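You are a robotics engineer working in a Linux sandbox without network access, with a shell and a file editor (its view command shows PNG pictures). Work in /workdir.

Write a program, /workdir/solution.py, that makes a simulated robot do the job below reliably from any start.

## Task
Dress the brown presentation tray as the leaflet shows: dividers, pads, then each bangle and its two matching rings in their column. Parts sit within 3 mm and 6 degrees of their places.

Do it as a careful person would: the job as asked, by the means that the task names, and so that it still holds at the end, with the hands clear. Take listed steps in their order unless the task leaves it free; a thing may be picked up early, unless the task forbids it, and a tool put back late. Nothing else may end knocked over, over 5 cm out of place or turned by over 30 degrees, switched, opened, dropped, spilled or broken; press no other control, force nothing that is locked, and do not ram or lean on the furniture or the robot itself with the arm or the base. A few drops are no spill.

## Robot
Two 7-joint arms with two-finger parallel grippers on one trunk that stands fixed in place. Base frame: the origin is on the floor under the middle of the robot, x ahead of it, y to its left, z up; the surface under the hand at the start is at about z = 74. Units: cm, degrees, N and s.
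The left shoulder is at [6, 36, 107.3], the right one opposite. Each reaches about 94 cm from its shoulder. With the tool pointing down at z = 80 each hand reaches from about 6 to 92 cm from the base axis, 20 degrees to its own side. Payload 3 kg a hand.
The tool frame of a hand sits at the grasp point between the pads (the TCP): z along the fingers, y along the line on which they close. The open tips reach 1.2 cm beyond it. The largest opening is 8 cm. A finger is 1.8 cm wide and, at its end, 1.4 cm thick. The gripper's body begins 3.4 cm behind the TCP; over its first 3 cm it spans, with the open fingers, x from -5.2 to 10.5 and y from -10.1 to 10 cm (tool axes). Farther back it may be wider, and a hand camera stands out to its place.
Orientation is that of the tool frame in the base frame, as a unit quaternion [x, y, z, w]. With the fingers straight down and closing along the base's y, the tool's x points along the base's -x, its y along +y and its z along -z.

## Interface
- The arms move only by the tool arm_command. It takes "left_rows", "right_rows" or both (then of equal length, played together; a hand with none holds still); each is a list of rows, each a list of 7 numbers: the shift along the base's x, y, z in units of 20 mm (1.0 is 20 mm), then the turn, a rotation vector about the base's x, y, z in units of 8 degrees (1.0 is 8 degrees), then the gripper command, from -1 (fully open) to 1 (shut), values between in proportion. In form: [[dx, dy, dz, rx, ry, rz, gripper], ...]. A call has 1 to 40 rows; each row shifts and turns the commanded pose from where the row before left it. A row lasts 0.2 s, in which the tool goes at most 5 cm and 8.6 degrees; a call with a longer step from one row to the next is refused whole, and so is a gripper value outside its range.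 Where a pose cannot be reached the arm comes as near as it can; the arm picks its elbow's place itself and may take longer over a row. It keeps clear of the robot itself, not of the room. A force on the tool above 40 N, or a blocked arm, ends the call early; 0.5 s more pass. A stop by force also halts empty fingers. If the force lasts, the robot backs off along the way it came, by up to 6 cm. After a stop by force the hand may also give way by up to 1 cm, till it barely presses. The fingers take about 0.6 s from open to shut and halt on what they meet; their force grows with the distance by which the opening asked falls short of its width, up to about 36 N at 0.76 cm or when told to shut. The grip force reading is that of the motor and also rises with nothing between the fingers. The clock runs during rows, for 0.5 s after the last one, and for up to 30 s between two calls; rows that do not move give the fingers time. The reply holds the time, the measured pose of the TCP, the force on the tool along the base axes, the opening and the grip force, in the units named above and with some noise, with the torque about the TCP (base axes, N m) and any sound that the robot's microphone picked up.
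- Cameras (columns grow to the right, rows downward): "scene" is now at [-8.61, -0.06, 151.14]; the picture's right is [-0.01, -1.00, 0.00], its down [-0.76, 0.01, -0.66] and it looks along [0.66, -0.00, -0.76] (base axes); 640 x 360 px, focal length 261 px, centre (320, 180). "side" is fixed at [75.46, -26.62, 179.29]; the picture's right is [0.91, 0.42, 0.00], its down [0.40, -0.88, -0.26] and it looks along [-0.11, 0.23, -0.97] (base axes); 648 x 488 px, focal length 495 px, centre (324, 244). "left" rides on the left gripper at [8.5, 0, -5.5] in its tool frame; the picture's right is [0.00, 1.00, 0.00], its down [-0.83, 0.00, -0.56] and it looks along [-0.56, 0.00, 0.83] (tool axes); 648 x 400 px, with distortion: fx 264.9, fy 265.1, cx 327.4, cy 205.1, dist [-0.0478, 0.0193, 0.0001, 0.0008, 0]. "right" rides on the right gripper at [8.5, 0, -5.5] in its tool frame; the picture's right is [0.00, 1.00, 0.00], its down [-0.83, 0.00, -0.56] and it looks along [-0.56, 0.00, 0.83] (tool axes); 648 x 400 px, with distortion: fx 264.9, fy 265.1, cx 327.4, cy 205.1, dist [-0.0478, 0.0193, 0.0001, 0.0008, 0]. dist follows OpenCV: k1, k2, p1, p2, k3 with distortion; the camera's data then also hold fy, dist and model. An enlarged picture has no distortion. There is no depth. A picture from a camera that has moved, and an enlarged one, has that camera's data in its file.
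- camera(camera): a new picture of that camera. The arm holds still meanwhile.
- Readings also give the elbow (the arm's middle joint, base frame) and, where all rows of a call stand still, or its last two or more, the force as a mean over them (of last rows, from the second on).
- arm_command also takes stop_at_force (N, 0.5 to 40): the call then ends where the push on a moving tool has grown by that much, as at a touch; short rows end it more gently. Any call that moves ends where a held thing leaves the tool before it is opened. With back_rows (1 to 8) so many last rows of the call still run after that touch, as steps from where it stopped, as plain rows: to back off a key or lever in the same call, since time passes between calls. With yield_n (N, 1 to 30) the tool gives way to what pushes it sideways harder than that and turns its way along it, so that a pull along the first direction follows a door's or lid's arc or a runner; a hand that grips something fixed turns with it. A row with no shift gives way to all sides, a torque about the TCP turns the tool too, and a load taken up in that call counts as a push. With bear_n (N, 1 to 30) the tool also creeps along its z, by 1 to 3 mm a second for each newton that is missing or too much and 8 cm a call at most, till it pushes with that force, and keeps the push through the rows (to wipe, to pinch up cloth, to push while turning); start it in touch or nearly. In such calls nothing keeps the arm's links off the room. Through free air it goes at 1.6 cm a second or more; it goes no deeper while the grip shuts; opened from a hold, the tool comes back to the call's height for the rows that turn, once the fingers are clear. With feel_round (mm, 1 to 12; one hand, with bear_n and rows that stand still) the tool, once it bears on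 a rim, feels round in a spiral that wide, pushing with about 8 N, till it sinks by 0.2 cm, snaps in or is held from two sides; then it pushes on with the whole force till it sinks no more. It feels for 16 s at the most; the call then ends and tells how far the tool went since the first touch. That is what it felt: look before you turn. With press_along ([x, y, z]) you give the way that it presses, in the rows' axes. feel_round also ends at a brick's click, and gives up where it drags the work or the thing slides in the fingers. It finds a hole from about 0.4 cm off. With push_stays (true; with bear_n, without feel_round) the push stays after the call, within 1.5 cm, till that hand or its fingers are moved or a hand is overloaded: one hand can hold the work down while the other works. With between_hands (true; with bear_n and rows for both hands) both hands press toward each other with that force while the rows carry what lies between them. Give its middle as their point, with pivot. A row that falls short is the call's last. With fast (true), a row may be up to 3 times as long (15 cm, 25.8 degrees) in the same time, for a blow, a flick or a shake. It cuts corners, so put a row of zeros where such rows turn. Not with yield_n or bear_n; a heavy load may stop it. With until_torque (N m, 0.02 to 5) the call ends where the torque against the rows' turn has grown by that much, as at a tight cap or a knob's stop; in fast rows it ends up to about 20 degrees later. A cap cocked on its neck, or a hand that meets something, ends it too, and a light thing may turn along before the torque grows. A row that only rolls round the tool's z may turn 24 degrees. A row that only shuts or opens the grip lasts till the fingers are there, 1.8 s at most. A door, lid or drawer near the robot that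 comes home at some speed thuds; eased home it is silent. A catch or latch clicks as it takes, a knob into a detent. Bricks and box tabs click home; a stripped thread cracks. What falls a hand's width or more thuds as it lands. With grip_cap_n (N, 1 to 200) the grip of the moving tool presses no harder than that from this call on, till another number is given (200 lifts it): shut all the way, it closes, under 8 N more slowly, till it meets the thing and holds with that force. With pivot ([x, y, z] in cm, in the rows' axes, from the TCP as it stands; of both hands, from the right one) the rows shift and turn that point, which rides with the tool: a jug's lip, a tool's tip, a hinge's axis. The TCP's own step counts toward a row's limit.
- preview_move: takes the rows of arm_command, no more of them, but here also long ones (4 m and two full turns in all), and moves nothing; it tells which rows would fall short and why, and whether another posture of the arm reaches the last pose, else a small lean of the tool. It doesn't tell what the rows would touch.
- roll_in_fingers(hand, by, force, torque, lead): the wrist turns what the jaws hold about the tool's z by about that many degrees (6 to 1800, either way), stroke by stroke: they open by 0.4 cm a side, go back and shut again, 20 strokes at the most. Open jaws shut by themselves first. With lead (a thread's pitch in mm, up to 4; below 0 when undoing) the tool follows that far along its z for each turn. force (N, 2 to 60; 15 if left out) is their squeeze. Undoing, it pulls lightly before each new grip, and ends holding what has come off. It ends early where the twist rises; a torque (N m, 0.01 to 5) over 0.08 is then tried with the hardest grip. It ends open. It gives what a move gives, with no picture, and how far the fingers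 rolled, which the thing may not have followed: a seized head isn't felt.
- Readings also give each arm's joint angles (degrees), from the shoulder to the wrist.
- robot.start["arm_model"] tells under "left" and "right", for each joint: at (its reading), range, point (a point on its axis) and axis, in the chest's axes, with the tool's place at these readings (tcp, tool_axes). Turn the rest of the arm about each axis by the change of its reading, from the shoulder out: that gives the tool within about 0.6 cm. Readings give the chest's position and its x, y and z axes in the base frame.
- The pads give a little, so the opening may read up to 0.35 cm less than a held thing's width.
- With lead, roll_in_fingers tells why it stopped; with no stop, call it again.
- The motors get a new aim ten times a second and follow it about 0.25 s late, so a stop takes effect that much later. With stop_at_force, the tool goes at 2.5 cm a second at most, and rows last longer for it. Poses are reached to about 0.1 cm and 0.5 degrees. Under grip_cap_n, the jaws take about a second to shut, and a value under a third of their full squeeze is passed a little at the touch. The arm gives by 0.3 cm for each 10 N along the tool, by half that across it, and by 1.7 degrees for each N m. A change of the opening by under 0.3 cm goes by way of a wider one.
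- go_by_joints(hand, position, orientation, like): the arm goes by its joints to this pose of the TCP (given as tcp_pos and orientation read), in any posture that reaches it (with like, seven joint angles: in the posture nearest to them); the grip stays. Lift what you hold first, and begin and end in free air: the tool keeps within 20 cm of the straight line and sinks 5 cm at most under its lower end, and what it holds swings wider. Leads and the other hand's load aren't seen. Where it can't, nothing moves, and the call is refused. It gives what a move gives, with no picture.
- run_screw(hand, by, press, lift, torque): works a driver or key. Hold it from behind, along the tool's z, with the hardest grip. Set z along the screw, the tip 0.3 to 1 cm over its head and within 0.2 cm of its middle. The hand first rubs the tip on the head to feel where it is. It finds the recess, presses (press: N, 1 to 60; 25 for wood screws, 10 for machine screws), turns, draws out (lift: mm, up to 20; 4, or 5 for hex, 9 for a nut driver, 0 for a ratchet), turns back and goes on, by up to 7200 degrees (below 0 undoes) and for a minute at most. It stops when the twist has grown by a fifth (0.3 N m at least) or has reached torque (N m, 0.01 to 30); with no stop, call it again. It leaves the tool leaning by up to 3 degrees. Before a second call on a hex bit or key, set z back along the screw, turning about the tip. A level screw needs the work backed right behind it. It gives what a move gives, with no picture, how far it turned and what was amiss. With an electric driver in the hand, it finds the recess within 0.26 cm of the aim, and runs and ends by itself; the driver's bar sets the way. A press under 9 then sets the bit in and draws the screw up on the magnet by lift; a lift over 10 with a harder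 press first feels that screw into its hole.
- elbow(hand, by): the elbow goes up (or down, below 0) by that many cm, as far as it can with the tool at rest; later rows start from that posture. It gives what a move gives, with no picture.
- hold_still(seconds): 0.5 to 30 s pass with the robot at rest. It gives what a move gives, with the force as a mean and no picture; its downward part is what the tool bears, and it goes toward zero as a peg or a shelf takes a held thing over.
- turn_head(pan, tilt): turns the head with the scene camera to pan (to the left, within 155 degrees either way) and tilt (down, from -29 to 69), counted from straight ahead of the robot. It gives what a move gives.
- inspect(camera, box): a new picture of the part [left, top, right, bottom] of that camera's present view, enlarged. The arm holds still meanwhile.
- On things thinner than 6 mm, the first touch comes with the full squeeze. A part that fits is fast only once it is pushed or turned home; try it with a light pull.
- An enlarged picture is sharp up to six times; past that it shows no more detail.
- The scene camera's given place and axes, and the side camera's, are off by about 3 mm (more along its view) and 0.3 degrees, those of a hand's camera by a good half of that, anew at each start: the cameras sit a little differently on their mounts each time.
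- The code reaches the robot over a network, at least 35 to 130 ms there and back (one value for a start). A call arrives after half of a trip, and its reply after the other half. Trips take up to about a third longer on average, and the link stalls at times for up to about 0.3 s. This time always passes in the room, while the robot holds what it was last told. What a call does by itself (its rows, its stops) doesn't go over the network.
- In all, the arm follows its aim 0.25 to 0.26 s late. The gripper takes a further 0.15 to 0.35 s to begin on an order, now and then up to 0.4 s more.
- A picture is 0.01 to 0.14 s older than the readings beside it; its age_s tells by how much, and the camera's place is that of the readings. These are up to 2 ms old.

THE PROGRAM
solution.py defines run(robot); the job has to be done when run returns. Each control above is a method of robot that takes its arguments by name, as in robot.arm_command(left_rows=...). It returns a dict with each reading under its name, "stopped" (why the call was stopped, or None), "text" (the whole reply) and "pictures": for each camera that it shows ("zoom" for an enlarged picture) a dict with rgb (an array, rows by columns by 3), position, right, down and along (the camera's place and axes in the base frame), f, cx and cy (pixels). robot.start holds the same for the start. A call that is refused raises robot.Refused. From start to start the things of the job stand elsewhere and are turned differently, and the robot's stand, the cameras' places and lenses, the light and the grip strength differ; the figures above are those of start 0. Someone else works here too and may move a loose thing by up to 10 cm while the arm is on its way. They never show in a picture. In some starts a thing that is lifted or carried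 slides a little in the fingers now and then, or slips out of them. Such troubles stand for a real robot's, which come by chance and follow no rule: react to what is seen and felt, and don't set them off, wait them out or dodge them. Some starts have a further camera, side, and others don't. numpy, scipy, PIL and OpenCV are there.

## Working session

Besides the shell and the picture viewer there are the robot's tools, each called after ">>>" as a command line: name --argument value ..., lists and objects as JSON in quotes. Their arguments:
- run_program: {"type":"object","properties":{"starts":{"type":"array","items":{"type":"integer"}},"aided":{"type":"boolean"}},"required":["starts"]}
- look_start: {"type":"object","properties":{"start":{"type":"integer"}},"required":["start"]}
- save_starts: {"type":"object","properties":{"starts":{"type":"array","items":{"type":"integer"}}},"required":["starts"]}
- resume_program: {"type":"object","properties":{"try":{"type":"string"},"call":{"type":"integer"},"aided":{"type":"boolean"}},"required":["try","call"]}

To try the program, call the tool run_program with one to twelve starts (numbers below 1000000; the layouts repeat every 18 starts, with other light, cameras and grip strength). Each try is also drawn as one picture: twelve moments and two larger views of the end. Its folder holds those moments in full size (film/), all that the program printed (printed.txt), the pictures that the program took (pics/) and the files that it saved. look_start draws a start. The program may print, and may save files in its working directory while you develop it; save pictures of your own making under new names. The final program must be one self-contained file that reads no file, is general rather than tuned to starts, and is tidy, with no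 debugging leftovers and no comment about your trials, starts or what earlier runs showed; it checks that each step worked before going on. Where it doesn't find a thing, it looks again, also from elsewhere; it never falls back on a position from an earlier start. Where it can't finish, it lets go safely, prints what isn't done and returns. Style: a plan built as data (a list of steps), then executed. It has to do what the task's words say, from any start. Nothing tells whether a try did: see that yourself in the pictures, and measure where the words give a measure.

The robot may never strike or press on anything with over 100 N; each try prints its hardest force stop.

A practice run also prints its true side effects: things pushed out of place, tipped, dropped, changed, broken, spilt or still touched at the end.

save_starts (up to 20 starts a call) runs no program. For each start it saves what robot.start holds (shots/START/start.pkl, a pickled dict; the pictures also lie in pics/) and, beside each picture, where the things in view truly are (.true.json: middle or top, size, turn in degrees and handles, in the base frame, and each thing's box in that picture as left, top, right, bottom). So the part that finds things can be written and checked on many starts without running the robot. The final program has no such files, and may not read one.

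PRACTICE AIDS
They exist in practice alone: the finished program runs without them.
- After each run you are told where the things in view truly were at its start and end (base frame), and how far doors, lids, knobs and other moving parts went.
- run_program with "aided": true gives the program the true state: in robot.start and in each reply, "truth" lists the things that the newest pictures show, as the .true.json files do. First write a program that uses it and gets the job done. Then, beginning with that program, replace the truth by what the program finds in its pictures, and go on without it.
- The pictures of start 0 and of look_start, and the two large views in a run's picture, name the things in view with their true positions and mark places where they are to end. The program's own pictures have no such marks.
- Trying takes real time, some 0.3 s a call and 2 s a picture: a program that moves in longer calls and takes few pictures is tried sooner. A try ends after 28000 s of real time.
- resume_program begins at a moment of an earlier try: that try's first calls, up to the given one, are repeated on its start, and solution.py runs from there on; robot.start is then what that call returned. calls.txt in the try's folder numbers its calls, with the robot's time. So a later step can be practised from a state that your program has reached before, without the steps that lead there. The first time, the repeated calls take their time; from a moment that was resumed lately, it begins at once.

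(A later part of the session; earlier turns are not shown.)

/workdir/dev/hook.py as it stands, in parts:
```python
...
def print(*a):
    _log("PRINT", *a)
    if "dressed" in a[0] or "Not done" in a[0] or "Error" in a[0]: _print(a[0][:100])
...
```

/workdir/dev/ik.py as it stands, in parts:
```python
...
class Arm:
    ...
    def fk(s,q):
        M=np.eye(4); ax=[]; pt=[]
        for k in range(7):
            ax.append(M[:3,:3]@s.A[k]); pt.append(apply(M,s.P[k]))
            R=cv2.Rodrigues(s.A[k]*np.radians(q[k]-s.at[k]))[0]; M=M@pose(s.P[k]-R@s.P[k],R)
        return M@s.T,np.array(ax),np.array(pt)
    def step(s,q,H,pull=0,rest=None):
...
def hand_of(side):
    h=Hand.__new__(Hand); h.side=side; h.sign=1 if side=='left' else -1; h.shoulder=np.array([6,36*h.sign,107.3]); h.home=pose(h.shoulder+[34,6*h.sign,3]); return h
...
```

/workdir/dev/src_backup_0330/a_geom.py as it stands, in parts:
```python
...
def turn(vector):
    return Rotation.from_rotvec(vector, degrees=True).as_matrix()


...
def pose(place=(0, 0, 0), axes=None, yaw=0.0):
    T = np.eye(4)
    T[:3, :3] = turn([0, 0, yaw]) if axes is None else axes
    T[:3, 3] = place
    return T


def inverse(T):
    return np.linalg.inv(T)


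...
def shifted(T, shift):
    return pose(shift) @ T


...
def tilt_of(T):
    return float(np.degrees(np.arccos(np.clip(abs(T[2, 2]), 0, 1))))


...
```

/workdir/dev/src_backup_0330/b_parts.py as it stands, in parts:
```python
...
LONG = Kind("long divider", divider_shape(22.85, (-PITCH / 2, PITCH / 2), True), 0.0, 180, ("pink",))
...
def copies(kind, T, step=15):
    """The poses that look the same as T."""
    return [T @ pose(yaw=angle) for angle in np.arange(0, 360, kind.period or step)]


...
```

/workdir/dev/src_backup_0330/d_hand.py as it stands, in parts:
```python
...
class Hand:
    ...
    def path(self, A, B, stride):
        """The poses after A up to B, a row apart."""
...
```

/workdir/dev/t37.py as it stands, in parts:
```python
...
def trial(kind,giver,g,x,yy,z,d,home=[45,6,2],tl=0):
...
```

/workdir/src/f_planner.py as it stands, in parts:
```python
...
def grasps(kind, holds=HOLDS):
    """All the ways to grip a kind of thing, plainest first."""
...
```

```bash
cd /workdir/dev && cat > t38.py <<'E'
from t37 import *
gs=[g for g in grasps(LONG) if g.hold.flat and not g.hold.aside and g.cost<2.01]
for g in gs:
    near=(pose(axes=turn([45,0,0]))@g.frame)[0,3]<0; print('near' if near else 'far')
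    for x,yy in itertools.product((50,58),(-8,0,8)):
        for d in (60,75,90,105,120):
            d=-d if near else d
            r=trial(LONG,'left',g,x,yy,94,d)
            if max(r[3],r[8])<100 and min(r[1],r[6])>-190: print('  ',x,yy,d,r)
E
time python t38.py
```

```text
near
   50 -8 -105 [ 37. -67.  -1.  33.  10.  38. -36.  32.  69.  81.]
   50 0 -105 [ 37. -75.  -6.  22.   6.  37. -39.  33.  58.  80.]
   50 8 -90 [ 37. -75.  -6.  18.   9.  38. -38.  26.  65.  90.]
   50 8 -105 [ 37. -82.  -6.  18.   6.  37. -39.  32.  60.  79.]
   50 8 -120 [ 38. -95.  -4.  24.  15.  37. -40.  38.  52.  71.]
   58 -8 -60 [ 37. -43.  -0.  25.  28.  43. -87. -12.  37.  22.]
   58 0 -90 [ 39. -65.  -6.  47.  15.  37. -39.  22.  53.  94.]
   58 8 -75 [ 37. -64.  -6.  18.  15.  38. -39.  13.  55.  99.]
   58 8 -90 [ 37. -72.  -6.  18.   6.  37. -41.  19.  47.  88.]
far
   50 -8 75 [ 48. -17.  28.  46. 105.  37. -61. -10.  27.  22.]
   50 -8 90 [ 45. -10.  28.  41.  89.  41. -55.  -9.  66.  47.]
   50 -8 105 [ 44. -10.  31.  43.  74.  41. -67.  -9.  96.  77.]
   50 -8 120 [  42.  -10.   37.   45.   62.   37. -100.   -9.   57.   32.]
   50 0 60 [  39. -109.   -6.   49.   27.   37.  -60.   -9.   29.   33.]
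   50 0 75 [ 47. -29.  40.  38. 123.  37. -60.  -9.  28.  24.]
   50 0 105 [ 43. -10.  32.  32.  81.  37. -78.  -9.  46.  25.]
   58 -8 60 [ 52. -48.  11.  77.  66.  41. -59. -10.  23.  24.]
   58 -8 75 [ 48. -22.  20.  55.  97.  37. -62. -10.  25.  18.]
   58 -8 90 [ 45. -10.  21.  45.  86.  37. -84.  -9.  65.  50.]
   58 0 120 [ 42. -10.  32.  38.  70.  37. -89.  -8.  46.  20.]
real	0m21.003s
user	0m21.036s
sys	0m0.097s
```

```bash
cd /workdir/dev && cat > t39.py <<'E'
from t35 import *
import sys
q0=np.array([0,-38,0,149,0,70,10.])
AR={s:Arm(s) for s in('left','right')}; HOME=[45,6,2]
TG=[a for a in grasps(LONG) if not a.hold.flat and np.allclose(a.frame,a.taking)]
def run_path(hand,W,mark):
    arm=AR[hand.side]; H0=pose(hand.shoulder+np.array(HOME)*[1,hand.sign,1]); q=q0
    for _ in range(3): q=arm.step(q,H0)
    W=[H0]+W; Q=[]
    for k,(a,b) in enumerate(zip(W,W[1:])):
        for p in hand.path(a,b,5):
            q=arm.step(q,p); T,_,pt=arm.fk(q); Q.append(np.r_[q,pt[3][1]*hand.sign,np.linalg.norm(T[:3,3]-p[:3,3]),abs(q[5]) if k>=mark and tilt_of(p)>12 else 99])
    Q=np.array(Q); return [Q[:,7].max(),Q[:,6].min(),Q[:,6].max(),np.abs(Q[:,[0,2]]).max(),np.abs(Q[:,4]).max(),Q[:,9].min(),Q[:,3].min()]
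def trial(g,x,yy,z,d,tau,tl=0,start=([60,10,84],-40)):
    G,Tk=hand_of('left'),hand_of('right')
    M=pose([x,yy,z],turn([0,0,d])@turn([tau,0,0]))@g.frame; D=M@inverse(g.frame)
    pick=max((T@TG[tl].frame for T in copies(LONG,D)),key=lambda H:H[:3,0]@(M[:3,3]-D[:3,3]))
    a=run_path(G,[pose(start[0],yaw=start[1]),pose(M[:3,3],yaw=start[1]),M,shifted(M,16*M[:3,2]),pose(G.shoulder+HOME)],2)
    b=run_path(Tk,[shifted(pick,18*pick[:3,2]),pick,pose([70,0,88],yaw=90)],0)
    return np.array([a,b])
def margin(r): return min((44-r[:,0].max())*3,r[:,1].min()+200,110-r[:,2].max(),90-r[:,3].max(),110-r[:,4].max(),r[:,5].min()-5,r[:,6].min()-45)
if __name__=='__main__':
  gs=[g for g in grasps(LONG) if g.hold.flat and not g.hold.aside and g.cost<2.01]
  g=gs[int(sys.argv[1])]; near=(pose(axes=turn([45,0,0]))@g.frame)[0,3]<0; R=[]
  for x,yy,z,d,tau in itertools.product((46,56),(-6,0,6),(94,102),(50,70,90,110),(25,45,65)):
    d=-d if near else d; r=trial(g,x,yy,z,d,tau); R.append((margin(r),(x,yy,z,d,tau),r.ravel()))
  print('near' if near else 'far')
  for r in sorted(R,key=lambda r:-r[0])[:10]: print(round(r[0]),*r[1:])
E
(python t39.py 0 > /tmp/a0 & python t39.py 1 > /tmp/a1; wait; cat /tmp/a0 /tmp/a1)
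```

```text
near
18 (56, 6, 102, -50, 25) [ 37. -52.  -5.  18.  44.  64.  74.  38. -91. -11.  36.   5.  25.  79.]
16 (56, 0, 102, -50, 25) [ 37. -48.  -6.  20.  47.  63.  75.  39. -98. -11.  37.   8.  23.  79.]
15 (46, 6, 94, -70, 25) [ 38. -67.  -4.  19.  30.  53.  78.  39. -53. -10.  34.  40.  20.  79.]
14 (46, 6, 102, -90, 45) [ 38. -72.  -5.  18.  13.  71.  63.  39. -39.  13.  64.  67.  34.  76.]
14 (46, 6, 102, -70, 25) [ 38. -63.  -3.  19.  32.  66.  71.  39. -56. -10.  35.  23.  28.  79.]
11 (56, -6, 102, -50, 25) [  37.  -43.   -2.   24.   49.   63.   74.   40. -107.  -12.   39.   11.   23.   79.]
10 (46, 0, 94, -70, 25) [ 38. -62.  -5.  22.  34.  53.  76.  40. -57. -10.  35.  36.  15.  79.]
10 (56, 6, 94, -50, 25) [ 37. -56.  -6.  18.  41.  53.  80.  38. -91. -11.  37.   5.  15.  79.]
9 (46, 6, 102, -50, 25) [ 39. -55.  -3.  23.  45.  62. 103.  41. -82. -11.  42.   6.  22.  79.]
9 (46, 0, 102, -70, 25) [ 38. -58.  -4.  22.  36.  65.  69.  41. -60. -10.  36.  18.  25.  79.]
far
17 (46, -6, 102, 50, 65) [  37. -102.   -2.   24.   13.   22.  114.   37.  -62.  -10.   32.   49.   63.   79.]
17 (46, 0, 102, 50, 65) [  38. -109.   -6.   23.   12.   22.  116.   37.  -63.  -10.   32.   52.   64.   78.]
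13 (46, 6, 102, 50, 65) [  40. -118.   -6.   25.   16.   23.  116.   37.  -63.   -9.   33.   54.   64.   75.]
5 (46, 6, 94, 50, 65) [  37. -129.   -6.   29.   29.   10.  116.   37.  -63.   -9.   33.   53.   62.   79.]
5 (46, -6, 94, 50, 65) [  37. -108.   -1.   33.   22.   10.  116.   37.  -63.  -11.   33.   48.   61.   79.]
4 (46, 0, 94, 50, 65) [  37. -117.   -6.   32.   22.    9.  116.   37.  -63.  -10.   33.   51.   62.   79.]
1 (46, 0, 94, 110, 25) [ 44. -10.  55.  50.  88.  30. 116.  37. -71.  -9.  26.   5.  68.  66.]
1 (56, 6, 94, 50, 65) [  37. -131.   -6.   48.   27.   15.  112.   37.  -58.   -9.   25.   41.   65.   46.]
1 (46, -6, 102, 110, 25) [ 44. -10.  40.  49.  75.  43. 116.  37. -76.  -9.  25.   5.  69.  63.]
-2 (56, -6, 94, 50, 65) [  37. -109.   -6.   41.   20.   17.   98.   37.  -61.  -11.   30.   43.   64.   43.]
```

```bash
cd /workdir && wc -l src/*.py && cat src/g_job.py
```

```text
  217 src/a_geom.py
  112 src/b_parts.py
  377 src/c_vision.py
  165 src/d_hand.py
  196 src/e_bench.py
  225 src/f_planner.py
  537 src/g_job.py
 1829 total


# ------------------------------------------------------------------ the plan

# goal: the part's pose in the tray's axes; needs: the steps that have to be done before
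Step = namedtuple("Step", "name kind colour goal needs")


def make_plan():
    """The leaflet's steps. Each column has a bangle in one row and its two rings in the other."""
    columns = [("left", PITCH, "red", PITCH / 2), ("middle", 0.0, "yellow", -PITCH / 2), ("right", -PITCH, "green", PITCH / 2)]
    sides = [("left", 1), ("right", -1)]
    plan = [Step("long divider", LONG, "pink", pose(yaw=90), [])]
    plan += [Step(f"{side} short divider", SHORT, "pink", pose([0, s * PITCH / 2, 0]), ["long divider"]) for side, s in sides]
    dividers = [step.name for step in plan]
    plan += [Step(f"{name} bangle pad", BANGLE_PAD, "cream", pose([x, y, 0]), dividers) for name, y, _, x in columns]
    plan += [Step(f"{name} ring pad", RING_PAD, "cream", pose([-x, y, 0]), dividers) for name, y, _, x in columns]
    plan += [Step(f"{colour} bangle", BANGLE, colour, pose([x, y, PAD_HEIGHT + BANGLE.rest]), [f"{name} bangle pad"])
             for name, y, colour, x in columns]
    plan += [Step(f"{side} {colour} ring", RING, colour, pose([-x, y + s * PEG_OFFSET, PAD_HEIGHT + RING.rest]), [f"{name} ring pad"])
             for name, y, colour, x in columns for side, s in sides]
    return plan


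# ------------------------------------------------------------------ doing it

ATTEMPTS, ROUNDS = 6, 3
CARRY_HEIGHT = 5.5                      # of the lowest point of a load, over the tray's floor

# Over its place: the height of a thing's origin where it first can touch something.
ENTRY = {LONG.name: RIM, SHORT.name: RIM, BANGLE_PAD.name: DIVIDER_HEIGHT, RING_PAD.name: DIVIDER_HEIGHT,
         BANGLE.name: 2.2, RING.name: 3.0}


class Job:
    def __init__(self, robot, plan):
        self.hands = [Hand(robot, "left"), Hand(robot, "right")]
        self.bench = Bench(robot, plan)
        self.planner = Planner(self.bench, self.hands)
        self.jammed = False             # whether something has stuck in the tray since it was last looked over

    # Getting about.

    def travel(self, hand, target, hang=TIPS + 1.5):
        """Takes the hand to the target, high enough for what hangs below it; the other hand makes way."""
        self.make_way(hand)
        if not within(difference(hand.aim, target), 0.3, 1):
            if hand.opening:
                hand.raise_elbow()
            height = self.bench.tray.place[2] + CARRY_HEIGHT + hang
            hand.go(*self.planner.route(hand, target, height), stride=3.5 if hand.opening else 2.5, rest=2)

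    def park(self, hand):
        if np.linalg.norm(hand.place - hand.home[:3, 3]) > 2:
            hand.raise_elbow()
            if self.bench.tray:
                hand.go(*self.planner.route(hand, hand.home, self.bench.tray.place[2] + 14))
            else:
                hand.go(shifted(hand.aim, UP * max(hand.home[2, 3] - 10 - hand.place[2], 0)), hand.home)
            hand.raise_elbow()

    def make_way(self, hand=None):
        """Parks the hands, but for this one."""
        for other in self.hands:
            if other is not hand:
                self.park(other)

    def view_from(self, hand, H):
        """A picture from that pose, or None where there is none or the hand can't get there."""
        self.make_way(hand)
        if H is None or not hand.can_follow([H]):
            return None
        hand.opening = WIDEST
        self.travel(hand, H)
        return hand.look()

    def side_view(self, hand, point, yaw):
        """A picture of the point that looks along the yaw, one way or the other, or None."""
        return self.view_from(hand, self.planner.viewpoint(hand, point, 19, wrapped(yaw - hand.bearing(point), 180)))

    def close_views(self, point):
        """Two pictures of a point, at right angles. The tray is measured anew by them."""
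        hand = min(self.hands, key=lambda hand: abs(hand.shoulder[1] - point[1]))
        views = [view for view in (self.side_view(hand, point, yaw) for yaw in (0, 90)) if view]
        self.bench.follow_tray(views)
        return views

    def sweep_view(self, points):
        """A picture of these points from the hand on their side, or None."""
        middle = points.mean(0)
        for hand in sorted(self.hands, key=lambda hand: abs(hand.shoulder[1] - middle[1])):
            view = self.view_from(hand, self.planner.viewpoint(hand, middle, 27))
            if view:
                return view
        return None

    # Finding things.

    def measure_tray(self, hand):
        """Looks at the tray from several sides, which also tells how the hand's camera sits."""
        bench = self.bench
        sides = ((21, 75 * hand.sign, 0), (24, 0, 0), (19, -75 * hand.sign, 0), (19, -110 * hand.sign, 24))
        views = [self.view_from(hand, self.planner.viewpoint(hand, bench.tray.place + RIM * UP, *side)) for side in sides]
        views = [view for view in views if view]
        if len(views) < 2:
            raise Trouble(f"the {hand.side} hand can't look at the tray")
        rough = refine(TRAY.shape, bench.tray.pose, views, (0.8, 0.8, 0.4, 0.1, 0.1, 1.0))
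        fit, mount = calibrate(TRAY.shape, pose(rough.pose[:3, 3], yaw=yaw_of(rough.pose)), views)
        if fit.quality < 0.5:
            raise Trouble(f"the {hand.side} hand doesn't see the tray where the head does")
        hand.mount, bench.tray.pose = mount, fit.pose

    def prepare(self):
        """Finds the tray, sets all three cameras right by it, and then looks for the parts."""
        bench = self.bench
        self.make_way()
        bench.find_furniture()
        seen = bench.tray.pose
        for hand in self.hands:
            self.measure_tray(hand)
        self.make_way()
        if not within(difference(seen, bench.find_tray()), 0.4, 1.5):
            raise Trouble("the tray has been moved")
        bench.correct(seen)
        bench.survey(DIVIDERS + PADS + BANDS, bench.zoom, bench.tray.place)
        bench.holders = [Thing(HOLDERS[thing.kind.name], thing.pose) for thing in bench.loose if thing.kind.name in HOLDERS]

    def find_tray_again(self):
        """Lets the head look for the tray. Tells whether it has been moved."""
        self.make_way()
        T = self.bench.find_tray()
        moved = not within(difference(self.bench.tray.pose, T), 0.4, 1.5)
        if moved:
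            self.bench.move_tray(T)
        return moved

    def look_at_tray(self, hand, H, hang=TIPS + 1.5):
        """A picture from H, by which the tray is measured anew. If it has been moved, H goes along."""
        local = inverse(self.bench.tray.pose) @ H
        for last in (False, True):
            self.travel(hand, self.bench.tray.pose @ local, hang)
            view = hand.look()
            if self.bench.follow_tray([view]) or last:
                return view
            self.find_tray_again()

    def searches(self, thing, view):
        """Ever wider and slower searches for a thing: what each finds, and how good a find makes the next needless."""
        bench, kind, blockers = self.bench, thing.kind, self.bench.blockers(thing)
        step = 0.2 if kind is RING else 0.3
        if thing.quality:
            yield filter(None, [recognise(kind, thing.pose, view, blockers, (0.5, 0.5, 0.5, 5, 5, 3))]), 0.7
            yield spot(kind, view, thing.place + grid(span(-2, 2, step), span(-2, 2, step), [0]), step, blockers, 2), 0.45
        around = bench.places_near(kind, thing.place, 12, step, 0.2)
        yield spot(kind, view, around, step, blockers, 5), 0.45 if thing.quality else 0.7
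        heaped = np.vstack([bench.places_near(kind, thing.place, 12, 1.5 * step, lift) for lift in (0.3, 1.3, 2.5)])
        yield spot(kind, view, heaped, 1.5 * step, blockers, 5, True), 0.55
        for place in stains(thing, view, around, blockers) if kind is RING else ():
            closer = view.enlarged(bench.robot, place + grid((-4, 4), (-4, 4), [0]))
            yield spot(kind, closer, heaped[np.linalg.norm(heaped - place, axis=1) < 2.5], 1.5 * step, blockers, 3, True), 0.45

    def sight(self, thing, view):
        """Finds the thing in the view, where it was or near by. If it isn't there, it is forgotten."""
        bench, kind = self.bench, thing.kind
        best, score = None, 0.3 if kind is RING else 0.42
        for sightings, enough in self.searches(thing, view) if view else ():
            for seen in sightings:
                if seen.colour == thing.colour and bench.likelihood(seen, thing) > score:
                    best, score = seen, bench.likelihood(seen, thing)
            if score > enough:
                break
        if not best:
            bench.loose.remove(thing)
            bench.mirages.append(thing)
            raise Trouble("it isn't where it was")
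        sunk, ray = max(bench.resting_place(kind, best.place)[2] - best.place[2], 0), view.eye - best.place
        found = nearest_copy(kind, shifted(best.pose, sunk * ray / ray[2]), thing.pose)
        stayed = thing.quality and within(difference(thing.pose, found), 1.2, 10)
        thing.pose, thing.quality = found, best.quality
        if bench.is_in_tray(thing):
            bench.follow_tray([view])
        if kind in DIVIDERS and not stayed:
            fit = triangulate(thing, [view, *self.close_views(thing.place)], bench.blockers(thing))
            thing.pose = nearest_copy(kind, fit.pose, found)

    def locate(self, thing, views):
        """Measures the thing in views from afar and from close by. Tells whether the last one bears that out."""
        kind, blockers, starts = thing.kind, self.bench.blockers(thing), [thing.pose]
        if self.bench.is_in_tray(thing):
            self.bench.follow_tray(views)
        if kind is RING:
            ray = thing.place + span(-3, 3, 0.15)[:, None] * unit(thing.place - views[0].eye)
            starts += search(kind.shape, views[-1:], [thing.pose[:3, :3]], ray, 0.2, blockers)
        lean = 8 if kind is RING else 3
        doubt = (0.3, 0.3, 0.5, 0.5 if kind in DIVIDERS and tilt_of(thing.pose) < 5 else lean, lean, 2)
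        fit = max((refine_at_rest(kind.shape, T, views, doubt, blockers) for T in starts), key=lambda fit: fit.quality)
        rest = self.bench.resting_place(kind, fit.pose[:3, 3])
        if kind is RING and -0.35 < fit.pose[2, 3] - rest[2] < 0.1 and tilt_of(fit.pose) < 15:
            fit = refine(kind.shape, pose(rest), views, (0.2, 0.2, 0.05, 0.4, 0.4, 2), blockers)
        if refine(kind.shape, fit.pose, views[-1:], (0.05, 0.05, 0.05, 0.5, 0.5, 0.5), blockers).quality < CREDIBLE:
            return False
        thing.pose = nearest_copy(kind, fit.pose, thing.pose)
        return True

    def find(self, step):
        """A loose thing for the step: one that is known, or else one that a new look shows."""
        bench = self.bench
        for any_way, look in itertools.product((False, True), (bench.zoom, self.sweep_view)):
            if not bench.matching(step.kind, step.colour):
                if look == bench.zoom:
                    self.make_way()
                clues = [thing.place for thing in bench.loose + bench.mirages if thing.kind is step.kind]
                bench.survey((step.kind,), look, clues[-1] if clues else bench.tray.place, any_way)
        things = bench.matching(step.kind, step.colour)
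        if not things:
            raise Trouble("it isn't to be seen")
        goal = apply(bench.tray.pose, step.goal[:3, 3])
        thing = min(things, key=lambda thing: np.linalg.norm(thing.place - goal) * (thing.quality > 0))
        if not thing.quality:
            self.sight(thing, self.sweep_view(thing.points))
        return thing

    # Taking a thing.

    def choose(self, thing, goal):
        moves, direct = self.planner.first_leg(thing, goal)
        for move in moves:
            self.make_way(move.hand)
            if move.hand.can_follow([shifted(move.pick, 8 * UP), move.pick, shifted(move.pick, 6 * UP), shifted(move.put, 6 * UP), move.put]):
                return move, direct
        thing.quality = 0
        raise Trouble("no hand can bring it there")

    def approach(self, thing, goal):
        """Brings a hand close over the thing, looking on the way. Gives the move, and whether it ends at the goal."""
        views = []
        for _ in range(7):
            move, direct = self.choose(thing, goal)
            hand, planned = move.hand, thing.pose

            def pick():
                return thing.pose @ inverse(planned) @ move.pick

            if not views:
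                hand.opening = WIDEST
                far = thing.kind in (*DIVIDERS, RING) and self.side_view(hand, thing.place, yaw_of(move.pick) + 90)
                if not far:
                    self.travel(hand, shifted(move.pick, 9 * UP))
                views = [far or hand.look()]
                self.sight(thing, views[0])
                if not within(difference(planned, thing.pose), 2, 10):
                    continue
            hand.opening = move.grasp.wide
            self.travel(hand, shifted(pick(), 4 * UP))
            views.append(hand.look())
            if not self.locate(thing, views):
                views = []
            elif within(difference(planned, thing.pose), 2, 10):
                points = self.bench.points_near(thing.place, thing)
                if len(views) > 2 or self.bench.crowding(pick(), hand.opening, points) < 0.25:
                    return move._replace(pick=pick()), direct
        thing.quality = 0
        raise Trouble("it doesn't show clearly")

    def take(self, move, way=UP):
        """Comes in against the way and grips. Gives the thing's pose in the hand."""
        hand, hold = move.hand, move.grasp.hold
        hand.go(shifted(move.pick, 3 * way))
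        if hand.feel(shifted(move.pick, -0.5 * hold.flat * way)) and (hand.place - move.pick[:3, 3]) @ way > 0.3:
            self.planner.blocked.append(move.pick)
            raise Trouble("the fingers met something on the way down")
        hand.grip(0)
        if not max(hold.width - 0.45, 0.12) < hand.width < hold.width + 0.15:
            self.planner.blocked.append(move.pick)
            raise Trouble(f"the fingers closed to {hand.width} cm")
        return pose(apply(inverse(hand.pose), move.pick[:3, 3]) * [1, 0, 1]) @ inverse(move.grasp.frame)

    @staticmethod
    def holds(move):
        width = move.grasp.hold.width
        return not move.hand.opening and max(width - 0.7, 0.12) < move.hand.width < width + 0.3

    def check_hold(self, move):
        if not self.holds(move):
            raise Trouble("it slipped out of the fingers")

    def hand_over(self, thing, move, held, goal):
        """Holds out a divider that lay flat, for the other hand to grip its faces. Gives that hand's move and hold."""
        giver, shape = move.hand, thing.kind.shape
        self.travel(giver, pose(move.put[:3, 3], giver.aim[:3, :3]))
        giver.go(move.put, rest=2)
        views = [giver.look()]
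        self.check_hold(move)
        thing.pose = refine(shape, giver.pose @ held, views, (0.4, 0.1, 0.2, 8, 2, 5), (), inverse(held)).pose
        onward, planned = self.planner.take_over(thing, giver, goal), thing.pose
        taker, way = onward.hand, onward.pick[:3, 2]
        try:
            taker.opening = 4.5
            for back in (18, 4):
                taker.raise_elbow()
                taker.go(shifted(onward.pick, back * way), rest=3)
            views.append(taker.look())
            thing.pose = refine(shape, thing.pose, views, (0.2, 0.3, 0.2, 3, 1, 2)).pose
            onward = onward._replace(pick=thing.pose @ inverse(planned) @ onward.pick)
            held = self.take(onward, way)
        except Exception:
            self.withdraw(taker)
            raise
        return onward, held

    @staticmethod
    def withdraw(hand):
        hand.grip(4.5)
        hand.go(shifted(hand.aim, 16 * hand.aim[:3, 2]), stride=2)

    # Putting it down.

    def measure_hold(self, thing, move, held, view, doubtful):
        """The thing's pose in the hand, as the view shows it: where it was gripped, slid down a little, or swivelled."""
        hand, kind = move.hand, thing.kind
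        thing.pose = hand.pose @ held
        views = [view, self.bench.tray_view(hand)] if kind in DIVIDERS else [view]
        frame = inverse(thing.pose) @ pose(apply(thing.pose, move.grasp.hold.contact[:3, 3]), yaw=yaw_of(hand.pose))
        roll, spin = (0.3, 0.3) if kind in DIVIDERS else (2.5, 1) if kind in BANDS else (0.5, 2)
        fit = refine(kind.shape, thing.pose, views, (0.12, 0.06, 0.12, roll, 2, spin), (), frame)
        for swivel in either_way(move.grasp.hold.swivels):
            start = nudged(thing.pose @ frame, [0, 0, 0, 0, swivel, 0]) @ inverse(frame)
            slid = refine(kind.shape, start, views, (0.15 if kind is RING else 0.5, 0.06, 0.6, roll, 6, 2 * spin), (), frame)
            fit = slid if slid.quality > fit.quality + 0.04 else fit
        if fit.quality > CREDIBLE:
            thing.pose = nearest_copy(kind, fit.pose, thing.pose)
        elif doubtful:
            raise Trouble("it has turned in the fingers")
        return inverse(hand.pose) @ thing.pose

    def press_home(self, move, target, gap, reaches):
        """Lowers a thing to within gap of the target, feeling round where it stands on an edge. Tells whether it got there."""
        hand = move.hand
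        hand.feel(shifted(target, -0.4 * UP), 3 if move.grasp.hold.drop else 5)
        for reach in reaches:
            self.check_hold(move)
            if hand.place[2] > target[2, 3] + gap:
                hand.play([hand.aim] * 2, bear_n=8, feel_round=reach, press_along=[0, 0, -1])
        self.check_hold(move)
        return hand.place[2] < target[2, 3] + gap

    @staticmethod
    def ease_off(hand, target):
        """Lifts the fingers just clear of what they stand on, right over the target."""
        clear = shifted(target, UP * (hand.place[2] + 0.2 - target[2, 3]))
        hand.go(clear, rest=1)
        hand.steady(clear)

    def put(self, thing, move, held, goal):
        """Carries the thing to the goal (in the tray's axes) and sets it down there, still in the fingers."""
        hand, hold, kind, bench = move.hand, move.grasp.hold, thing.kind, self.bench
        planned = inverse(bench.tray.pose) @ move.put
        like = planned @ held
        hang = move.put[2, 3] - (move.put @ held)[2, 3] + kind.rest + hold.droop
        show = move.put
        if kind is SHORT:
            turned = [pose(move.put[:3, 3], turn([0, 0, yaw]) @ move.put[:3, :3]) for yaw in (-90, 90)]
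            show = min(turned, key=lambda H: abs(hand.heading(H) - hand.heading(hand.aim)) + 999 * (not hand.reaches(H)))
        show = inverse(bench.tray.pose) @ shifted(show, UP * (bench.tray.place[2] + CARRY_HEIGHT + hang - show[2, 3]))
        for tries in range(3):
            if tries == 1:
                self.find_tray_again()
            thing.pose = bench.tray.pose @ show @ held
            view = self.look_at_tray(hand, bench.tray.pose @ show, hang)
            self.check_hold(move)
            held = self.measure_hold(thing, move, held, view, doubtful=tries > 0)
            target = bench.tray.pose @ nearest_copy(kind, goal, like) @ inverse(held)
            if tilt_of(inverse(bench.tray.pose @ planned) @ target) > 10 and not self.planner.has_room(move, target, thing):
                raise Trouble("it has swivelled too far in the fingers")
            entry = shifted(target, UP * (ENTRY[kind.name] + 0.5))
            hand.go(shifted(entry, UP * max(hand.place[2] - entry[2, 3], 0)), entry, stride=1.5, rest=1)
            if self.press_home(move, target, 0.4 + 1.1 * hold.drop, {BANGLE.name: (), RING.name: (4,)}.get(kind.name, (2, 2, 3))):
                if kind in BANDS:
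                    self.ease_off(hand, target)
                thing.pose = hand.pose @ held
                return
            self.jammed = True
            hand.go(shifted(hand.aim, 2.5 * UP), stride=1.0)
        raise Trouble("it doesn't go into its place")

    def set_down(self, thing, move, H):
        """Puts the thing aside, with the hand at H; if the way there is barred, right where the hand is."""
        hand = move.hand
        try:
            hand.go(shifted(hand.aim, 2 * UP), stride=1.0)
            self.travel(hand, shifted(H, 2 * UP), hang=3.5 + move.grasp.hold.droop)
        finally:
            self.check_hold(move)
            hand.feel(shifted(hand.aim, UP * (H[2, 3] - 1.2 - hand.aim[2, 3])), 3)
            thing.pose = hand.pose @ inverse(move.grasp.setting) @ (LYING if move.grasp.hold.flat else np.eye(4))

    def let_go(self, thing, move):
        """Opens the fingers and lifts them away. If they have lost the thing, it is to be looked for on their way."""
        hand = move.hand
        if not hand.opening and not self.holds(move):
            back = (move.pick[:3, 3] - hand.place) * [1, 1, 0]
            place = (hand.pose @ inverse(move.grasp.frame))[:3, 3] + unit(back) * min(np.linalg.norm(back) / 2, 6)
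            thing.pose, thing.quality = pose(self.bench.resting_place(thing.kind, place), yaw=yaw_of(thing.pose)), 0
        hand.grip(min(max(move.grasp.hold.slack, hand.opening, hand.width + 0.5), WIDEST))
        self.clear(hand)

    @staticmethod
    def clear(hand):
        hand.go(shifted(hand.aim, 3 * UP), stride=1.0)
        hand.opening = WIDEST
        hand.go(shifted(hand.aim, 4 * UP), rest=3)

    def draw(self, thing, move):
        """Presses the fingertips on the thing and draws it along."""
        hand, way = move.hand, move.put[:3, 3] - move.pick[:3, 3]
        hand.opening = move.grasp.wide
        self.travel(hand, shifted(move.pick, 2.5 * UP))
        hand.steady(shifted(move.pick, 2.5 * UP))
        try:
            if hand.feel(shifted(move.pick, -0.6 * UP)):
                poses = hand.path(hand.aim, shifted(hand.aim, way), 0.2)
                hand.play(poses + poses[-1:] * 2, bear_n=3, press_along=[0, 0, -1])
                thing.pose = shifted(thing.pose, way)
        finally:
            self.clear(hand)

    # Checking.

    def sits_right(self, step, thing, views, slack):
        """Measures a thing that should be in its place: as if it lay there, and as if it might not."""
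        goal, shape, blockers = self.bench.tray.pose @ step.goal, step.kind.shape, self.bench.blockers(thing)
        seated = refine(shape, goal, views, (0.2, 0.2, 0.03, 0.2, 0.2, 1.5), blockers)
        free = refine(shape, goal, views, (0.4, 0.4, 0.8, 0.5 if step.kind in DIVIDERS else 5, 5, 3), blockers)
        fit = free if free.quality > seated.quality + 0.17 else seated
        thing.pose, thing.quality = nearest_copy(step.kind, fit.pose, goal), fit.quality
        return fit.quality > 0.3 and within(difference(goal, thing.pose), (0.2 if step.kind is BANGLE else 0.3) + slack, 4)

    def in_place(self, step, thing, hand):
        """Checks the thing that the hand has just let go of; if need be, also from the side."""
        views = [self.look_at_tray(hand, hand.aim)]
        if step.kind not in DIVIDERS and self.sits_right(step, thing, views, -0.05):
            return True
        views += filter(None, [self.side_view(hand, apply(self.bench.tray.pose, step.goal[:3, 3]) + UP, yaw_of(hand.pose) + 90)])
        self.bench.follow_tray(views)
        return self.sits_right(step, thing, views, 0)

    def review(self):
        """Looks over the tray once more. What has left its place counts as loose again."""
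        bench, middle = self.bench, self.bench.tray.place + UP
        self.find_tray_again()
        views = [self.view_from(hand, self.planner.viewpoint(hand, middle, 24, 45 * hand.sign)) for hand in self.hands]
        views = [view for view in views if view]
        bench.follow_tray(views)
        self.jammed = False
        for step in bench.plan:
            thing = bench.placed.get(step.name)
            if thing and not self.sits_right(step, thing, views, 0.1):
                if not self.sits_right(step, thing, self.close_views(apply(bench.tray.pose, step.goal[:3, 3]) + UP), 0.1):
                    print(f"{step.name}: it has left its place")
                    bench.loose.append(bench.placed.pop(step.name))

    # A step.

    def carry(self, thing, step):
        """Brings the thing to its place, or first to a handier spot. Gives the hand, and whether it was its place."""
        goal = self.bench.tray.pose @ step.goal
        move, direct = self.approach(thing, goal)
        try:
            held = self.take(move)
            if move.grasp.hold.flat and direct:
                giver = move.hand
                move, held = self.hand_over(thing, move, held, goal)
                self.withdraw(giver)
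            if direct:
                self.put(thing, move, held, step.goal)
            else:
                self.set_down(thing, move, move.put)
        except Exception:
            if self.holds(move):
                self.set_down(thing, move, self.planner.put_aside(thing, move))
            raise
        finally:
            self.let_go(thing, move)
        return move.hand, direct

    def attempt(self, step):
        bench = self.bench
        if self.jammed:
            self.review()
        if not self.is_due(step):
            return
        thing = self.find(step)
        if thing.kind is RING and bench.is_in_tray(thing):
            self.locate(thing, self.close_views(thing.place))
        drag = self.planner.drag(thing, bench.tray.pose @ step.goal)
        if drag:
            self.draw(thing, drag)
        hand, direct = (drag.hand, True) if drag and thing.kind is BANGLE else self.carry(thing, step)
        if not direct:
            hand, direct = self.carry(thing, step)
        if not (direct and self.in_place(step, thing, hand)):
            raise Trouble("it doesn't sit in its place")
        thing.pose = bench.tray.pose @ step.goal
        bench.loose.remove(thing)
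        bench.placed[step.name] = thing

    def is_due(self, step):
        """Whether a step is still to do, what it needs is there, and nothing lies on top of it."""
        placed = self.bench.placed
        covered = any(step.name in other.needs and other.name in placed for other in self.bench.plan)
        return step.name not in placed and not covered and all(name in placed for name in step.needs)


def persist(name, action, *arguments):
    """Tries an action till it works. Tells whether it did."""
    for _ in range(ATTEMPTS):
        try:
            action(*arguments)
            return True
        except Exception as trouble:
            print(f"{name}: {trouble}")
    return False


def run(robot):
    plan = make_plan()
    job = Job(robot, plan)
    if persist("finding the tray", job.prepare):
        for _ in range(ROUNDS):
            for step in filter(job.is_due, plan):
                persist(step.name, job.attempt, step)
            persist("looking it over", job.review)
            if not any(map(job.is_due, plan)):
                break
    persist("clearing the hands", job.make_way)
    undone = [step.name for step in plan if step.name not in job.bench.placed]
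    print("Not done: " + ", ".join(undone) if undone else "The tray is dressed.")
```

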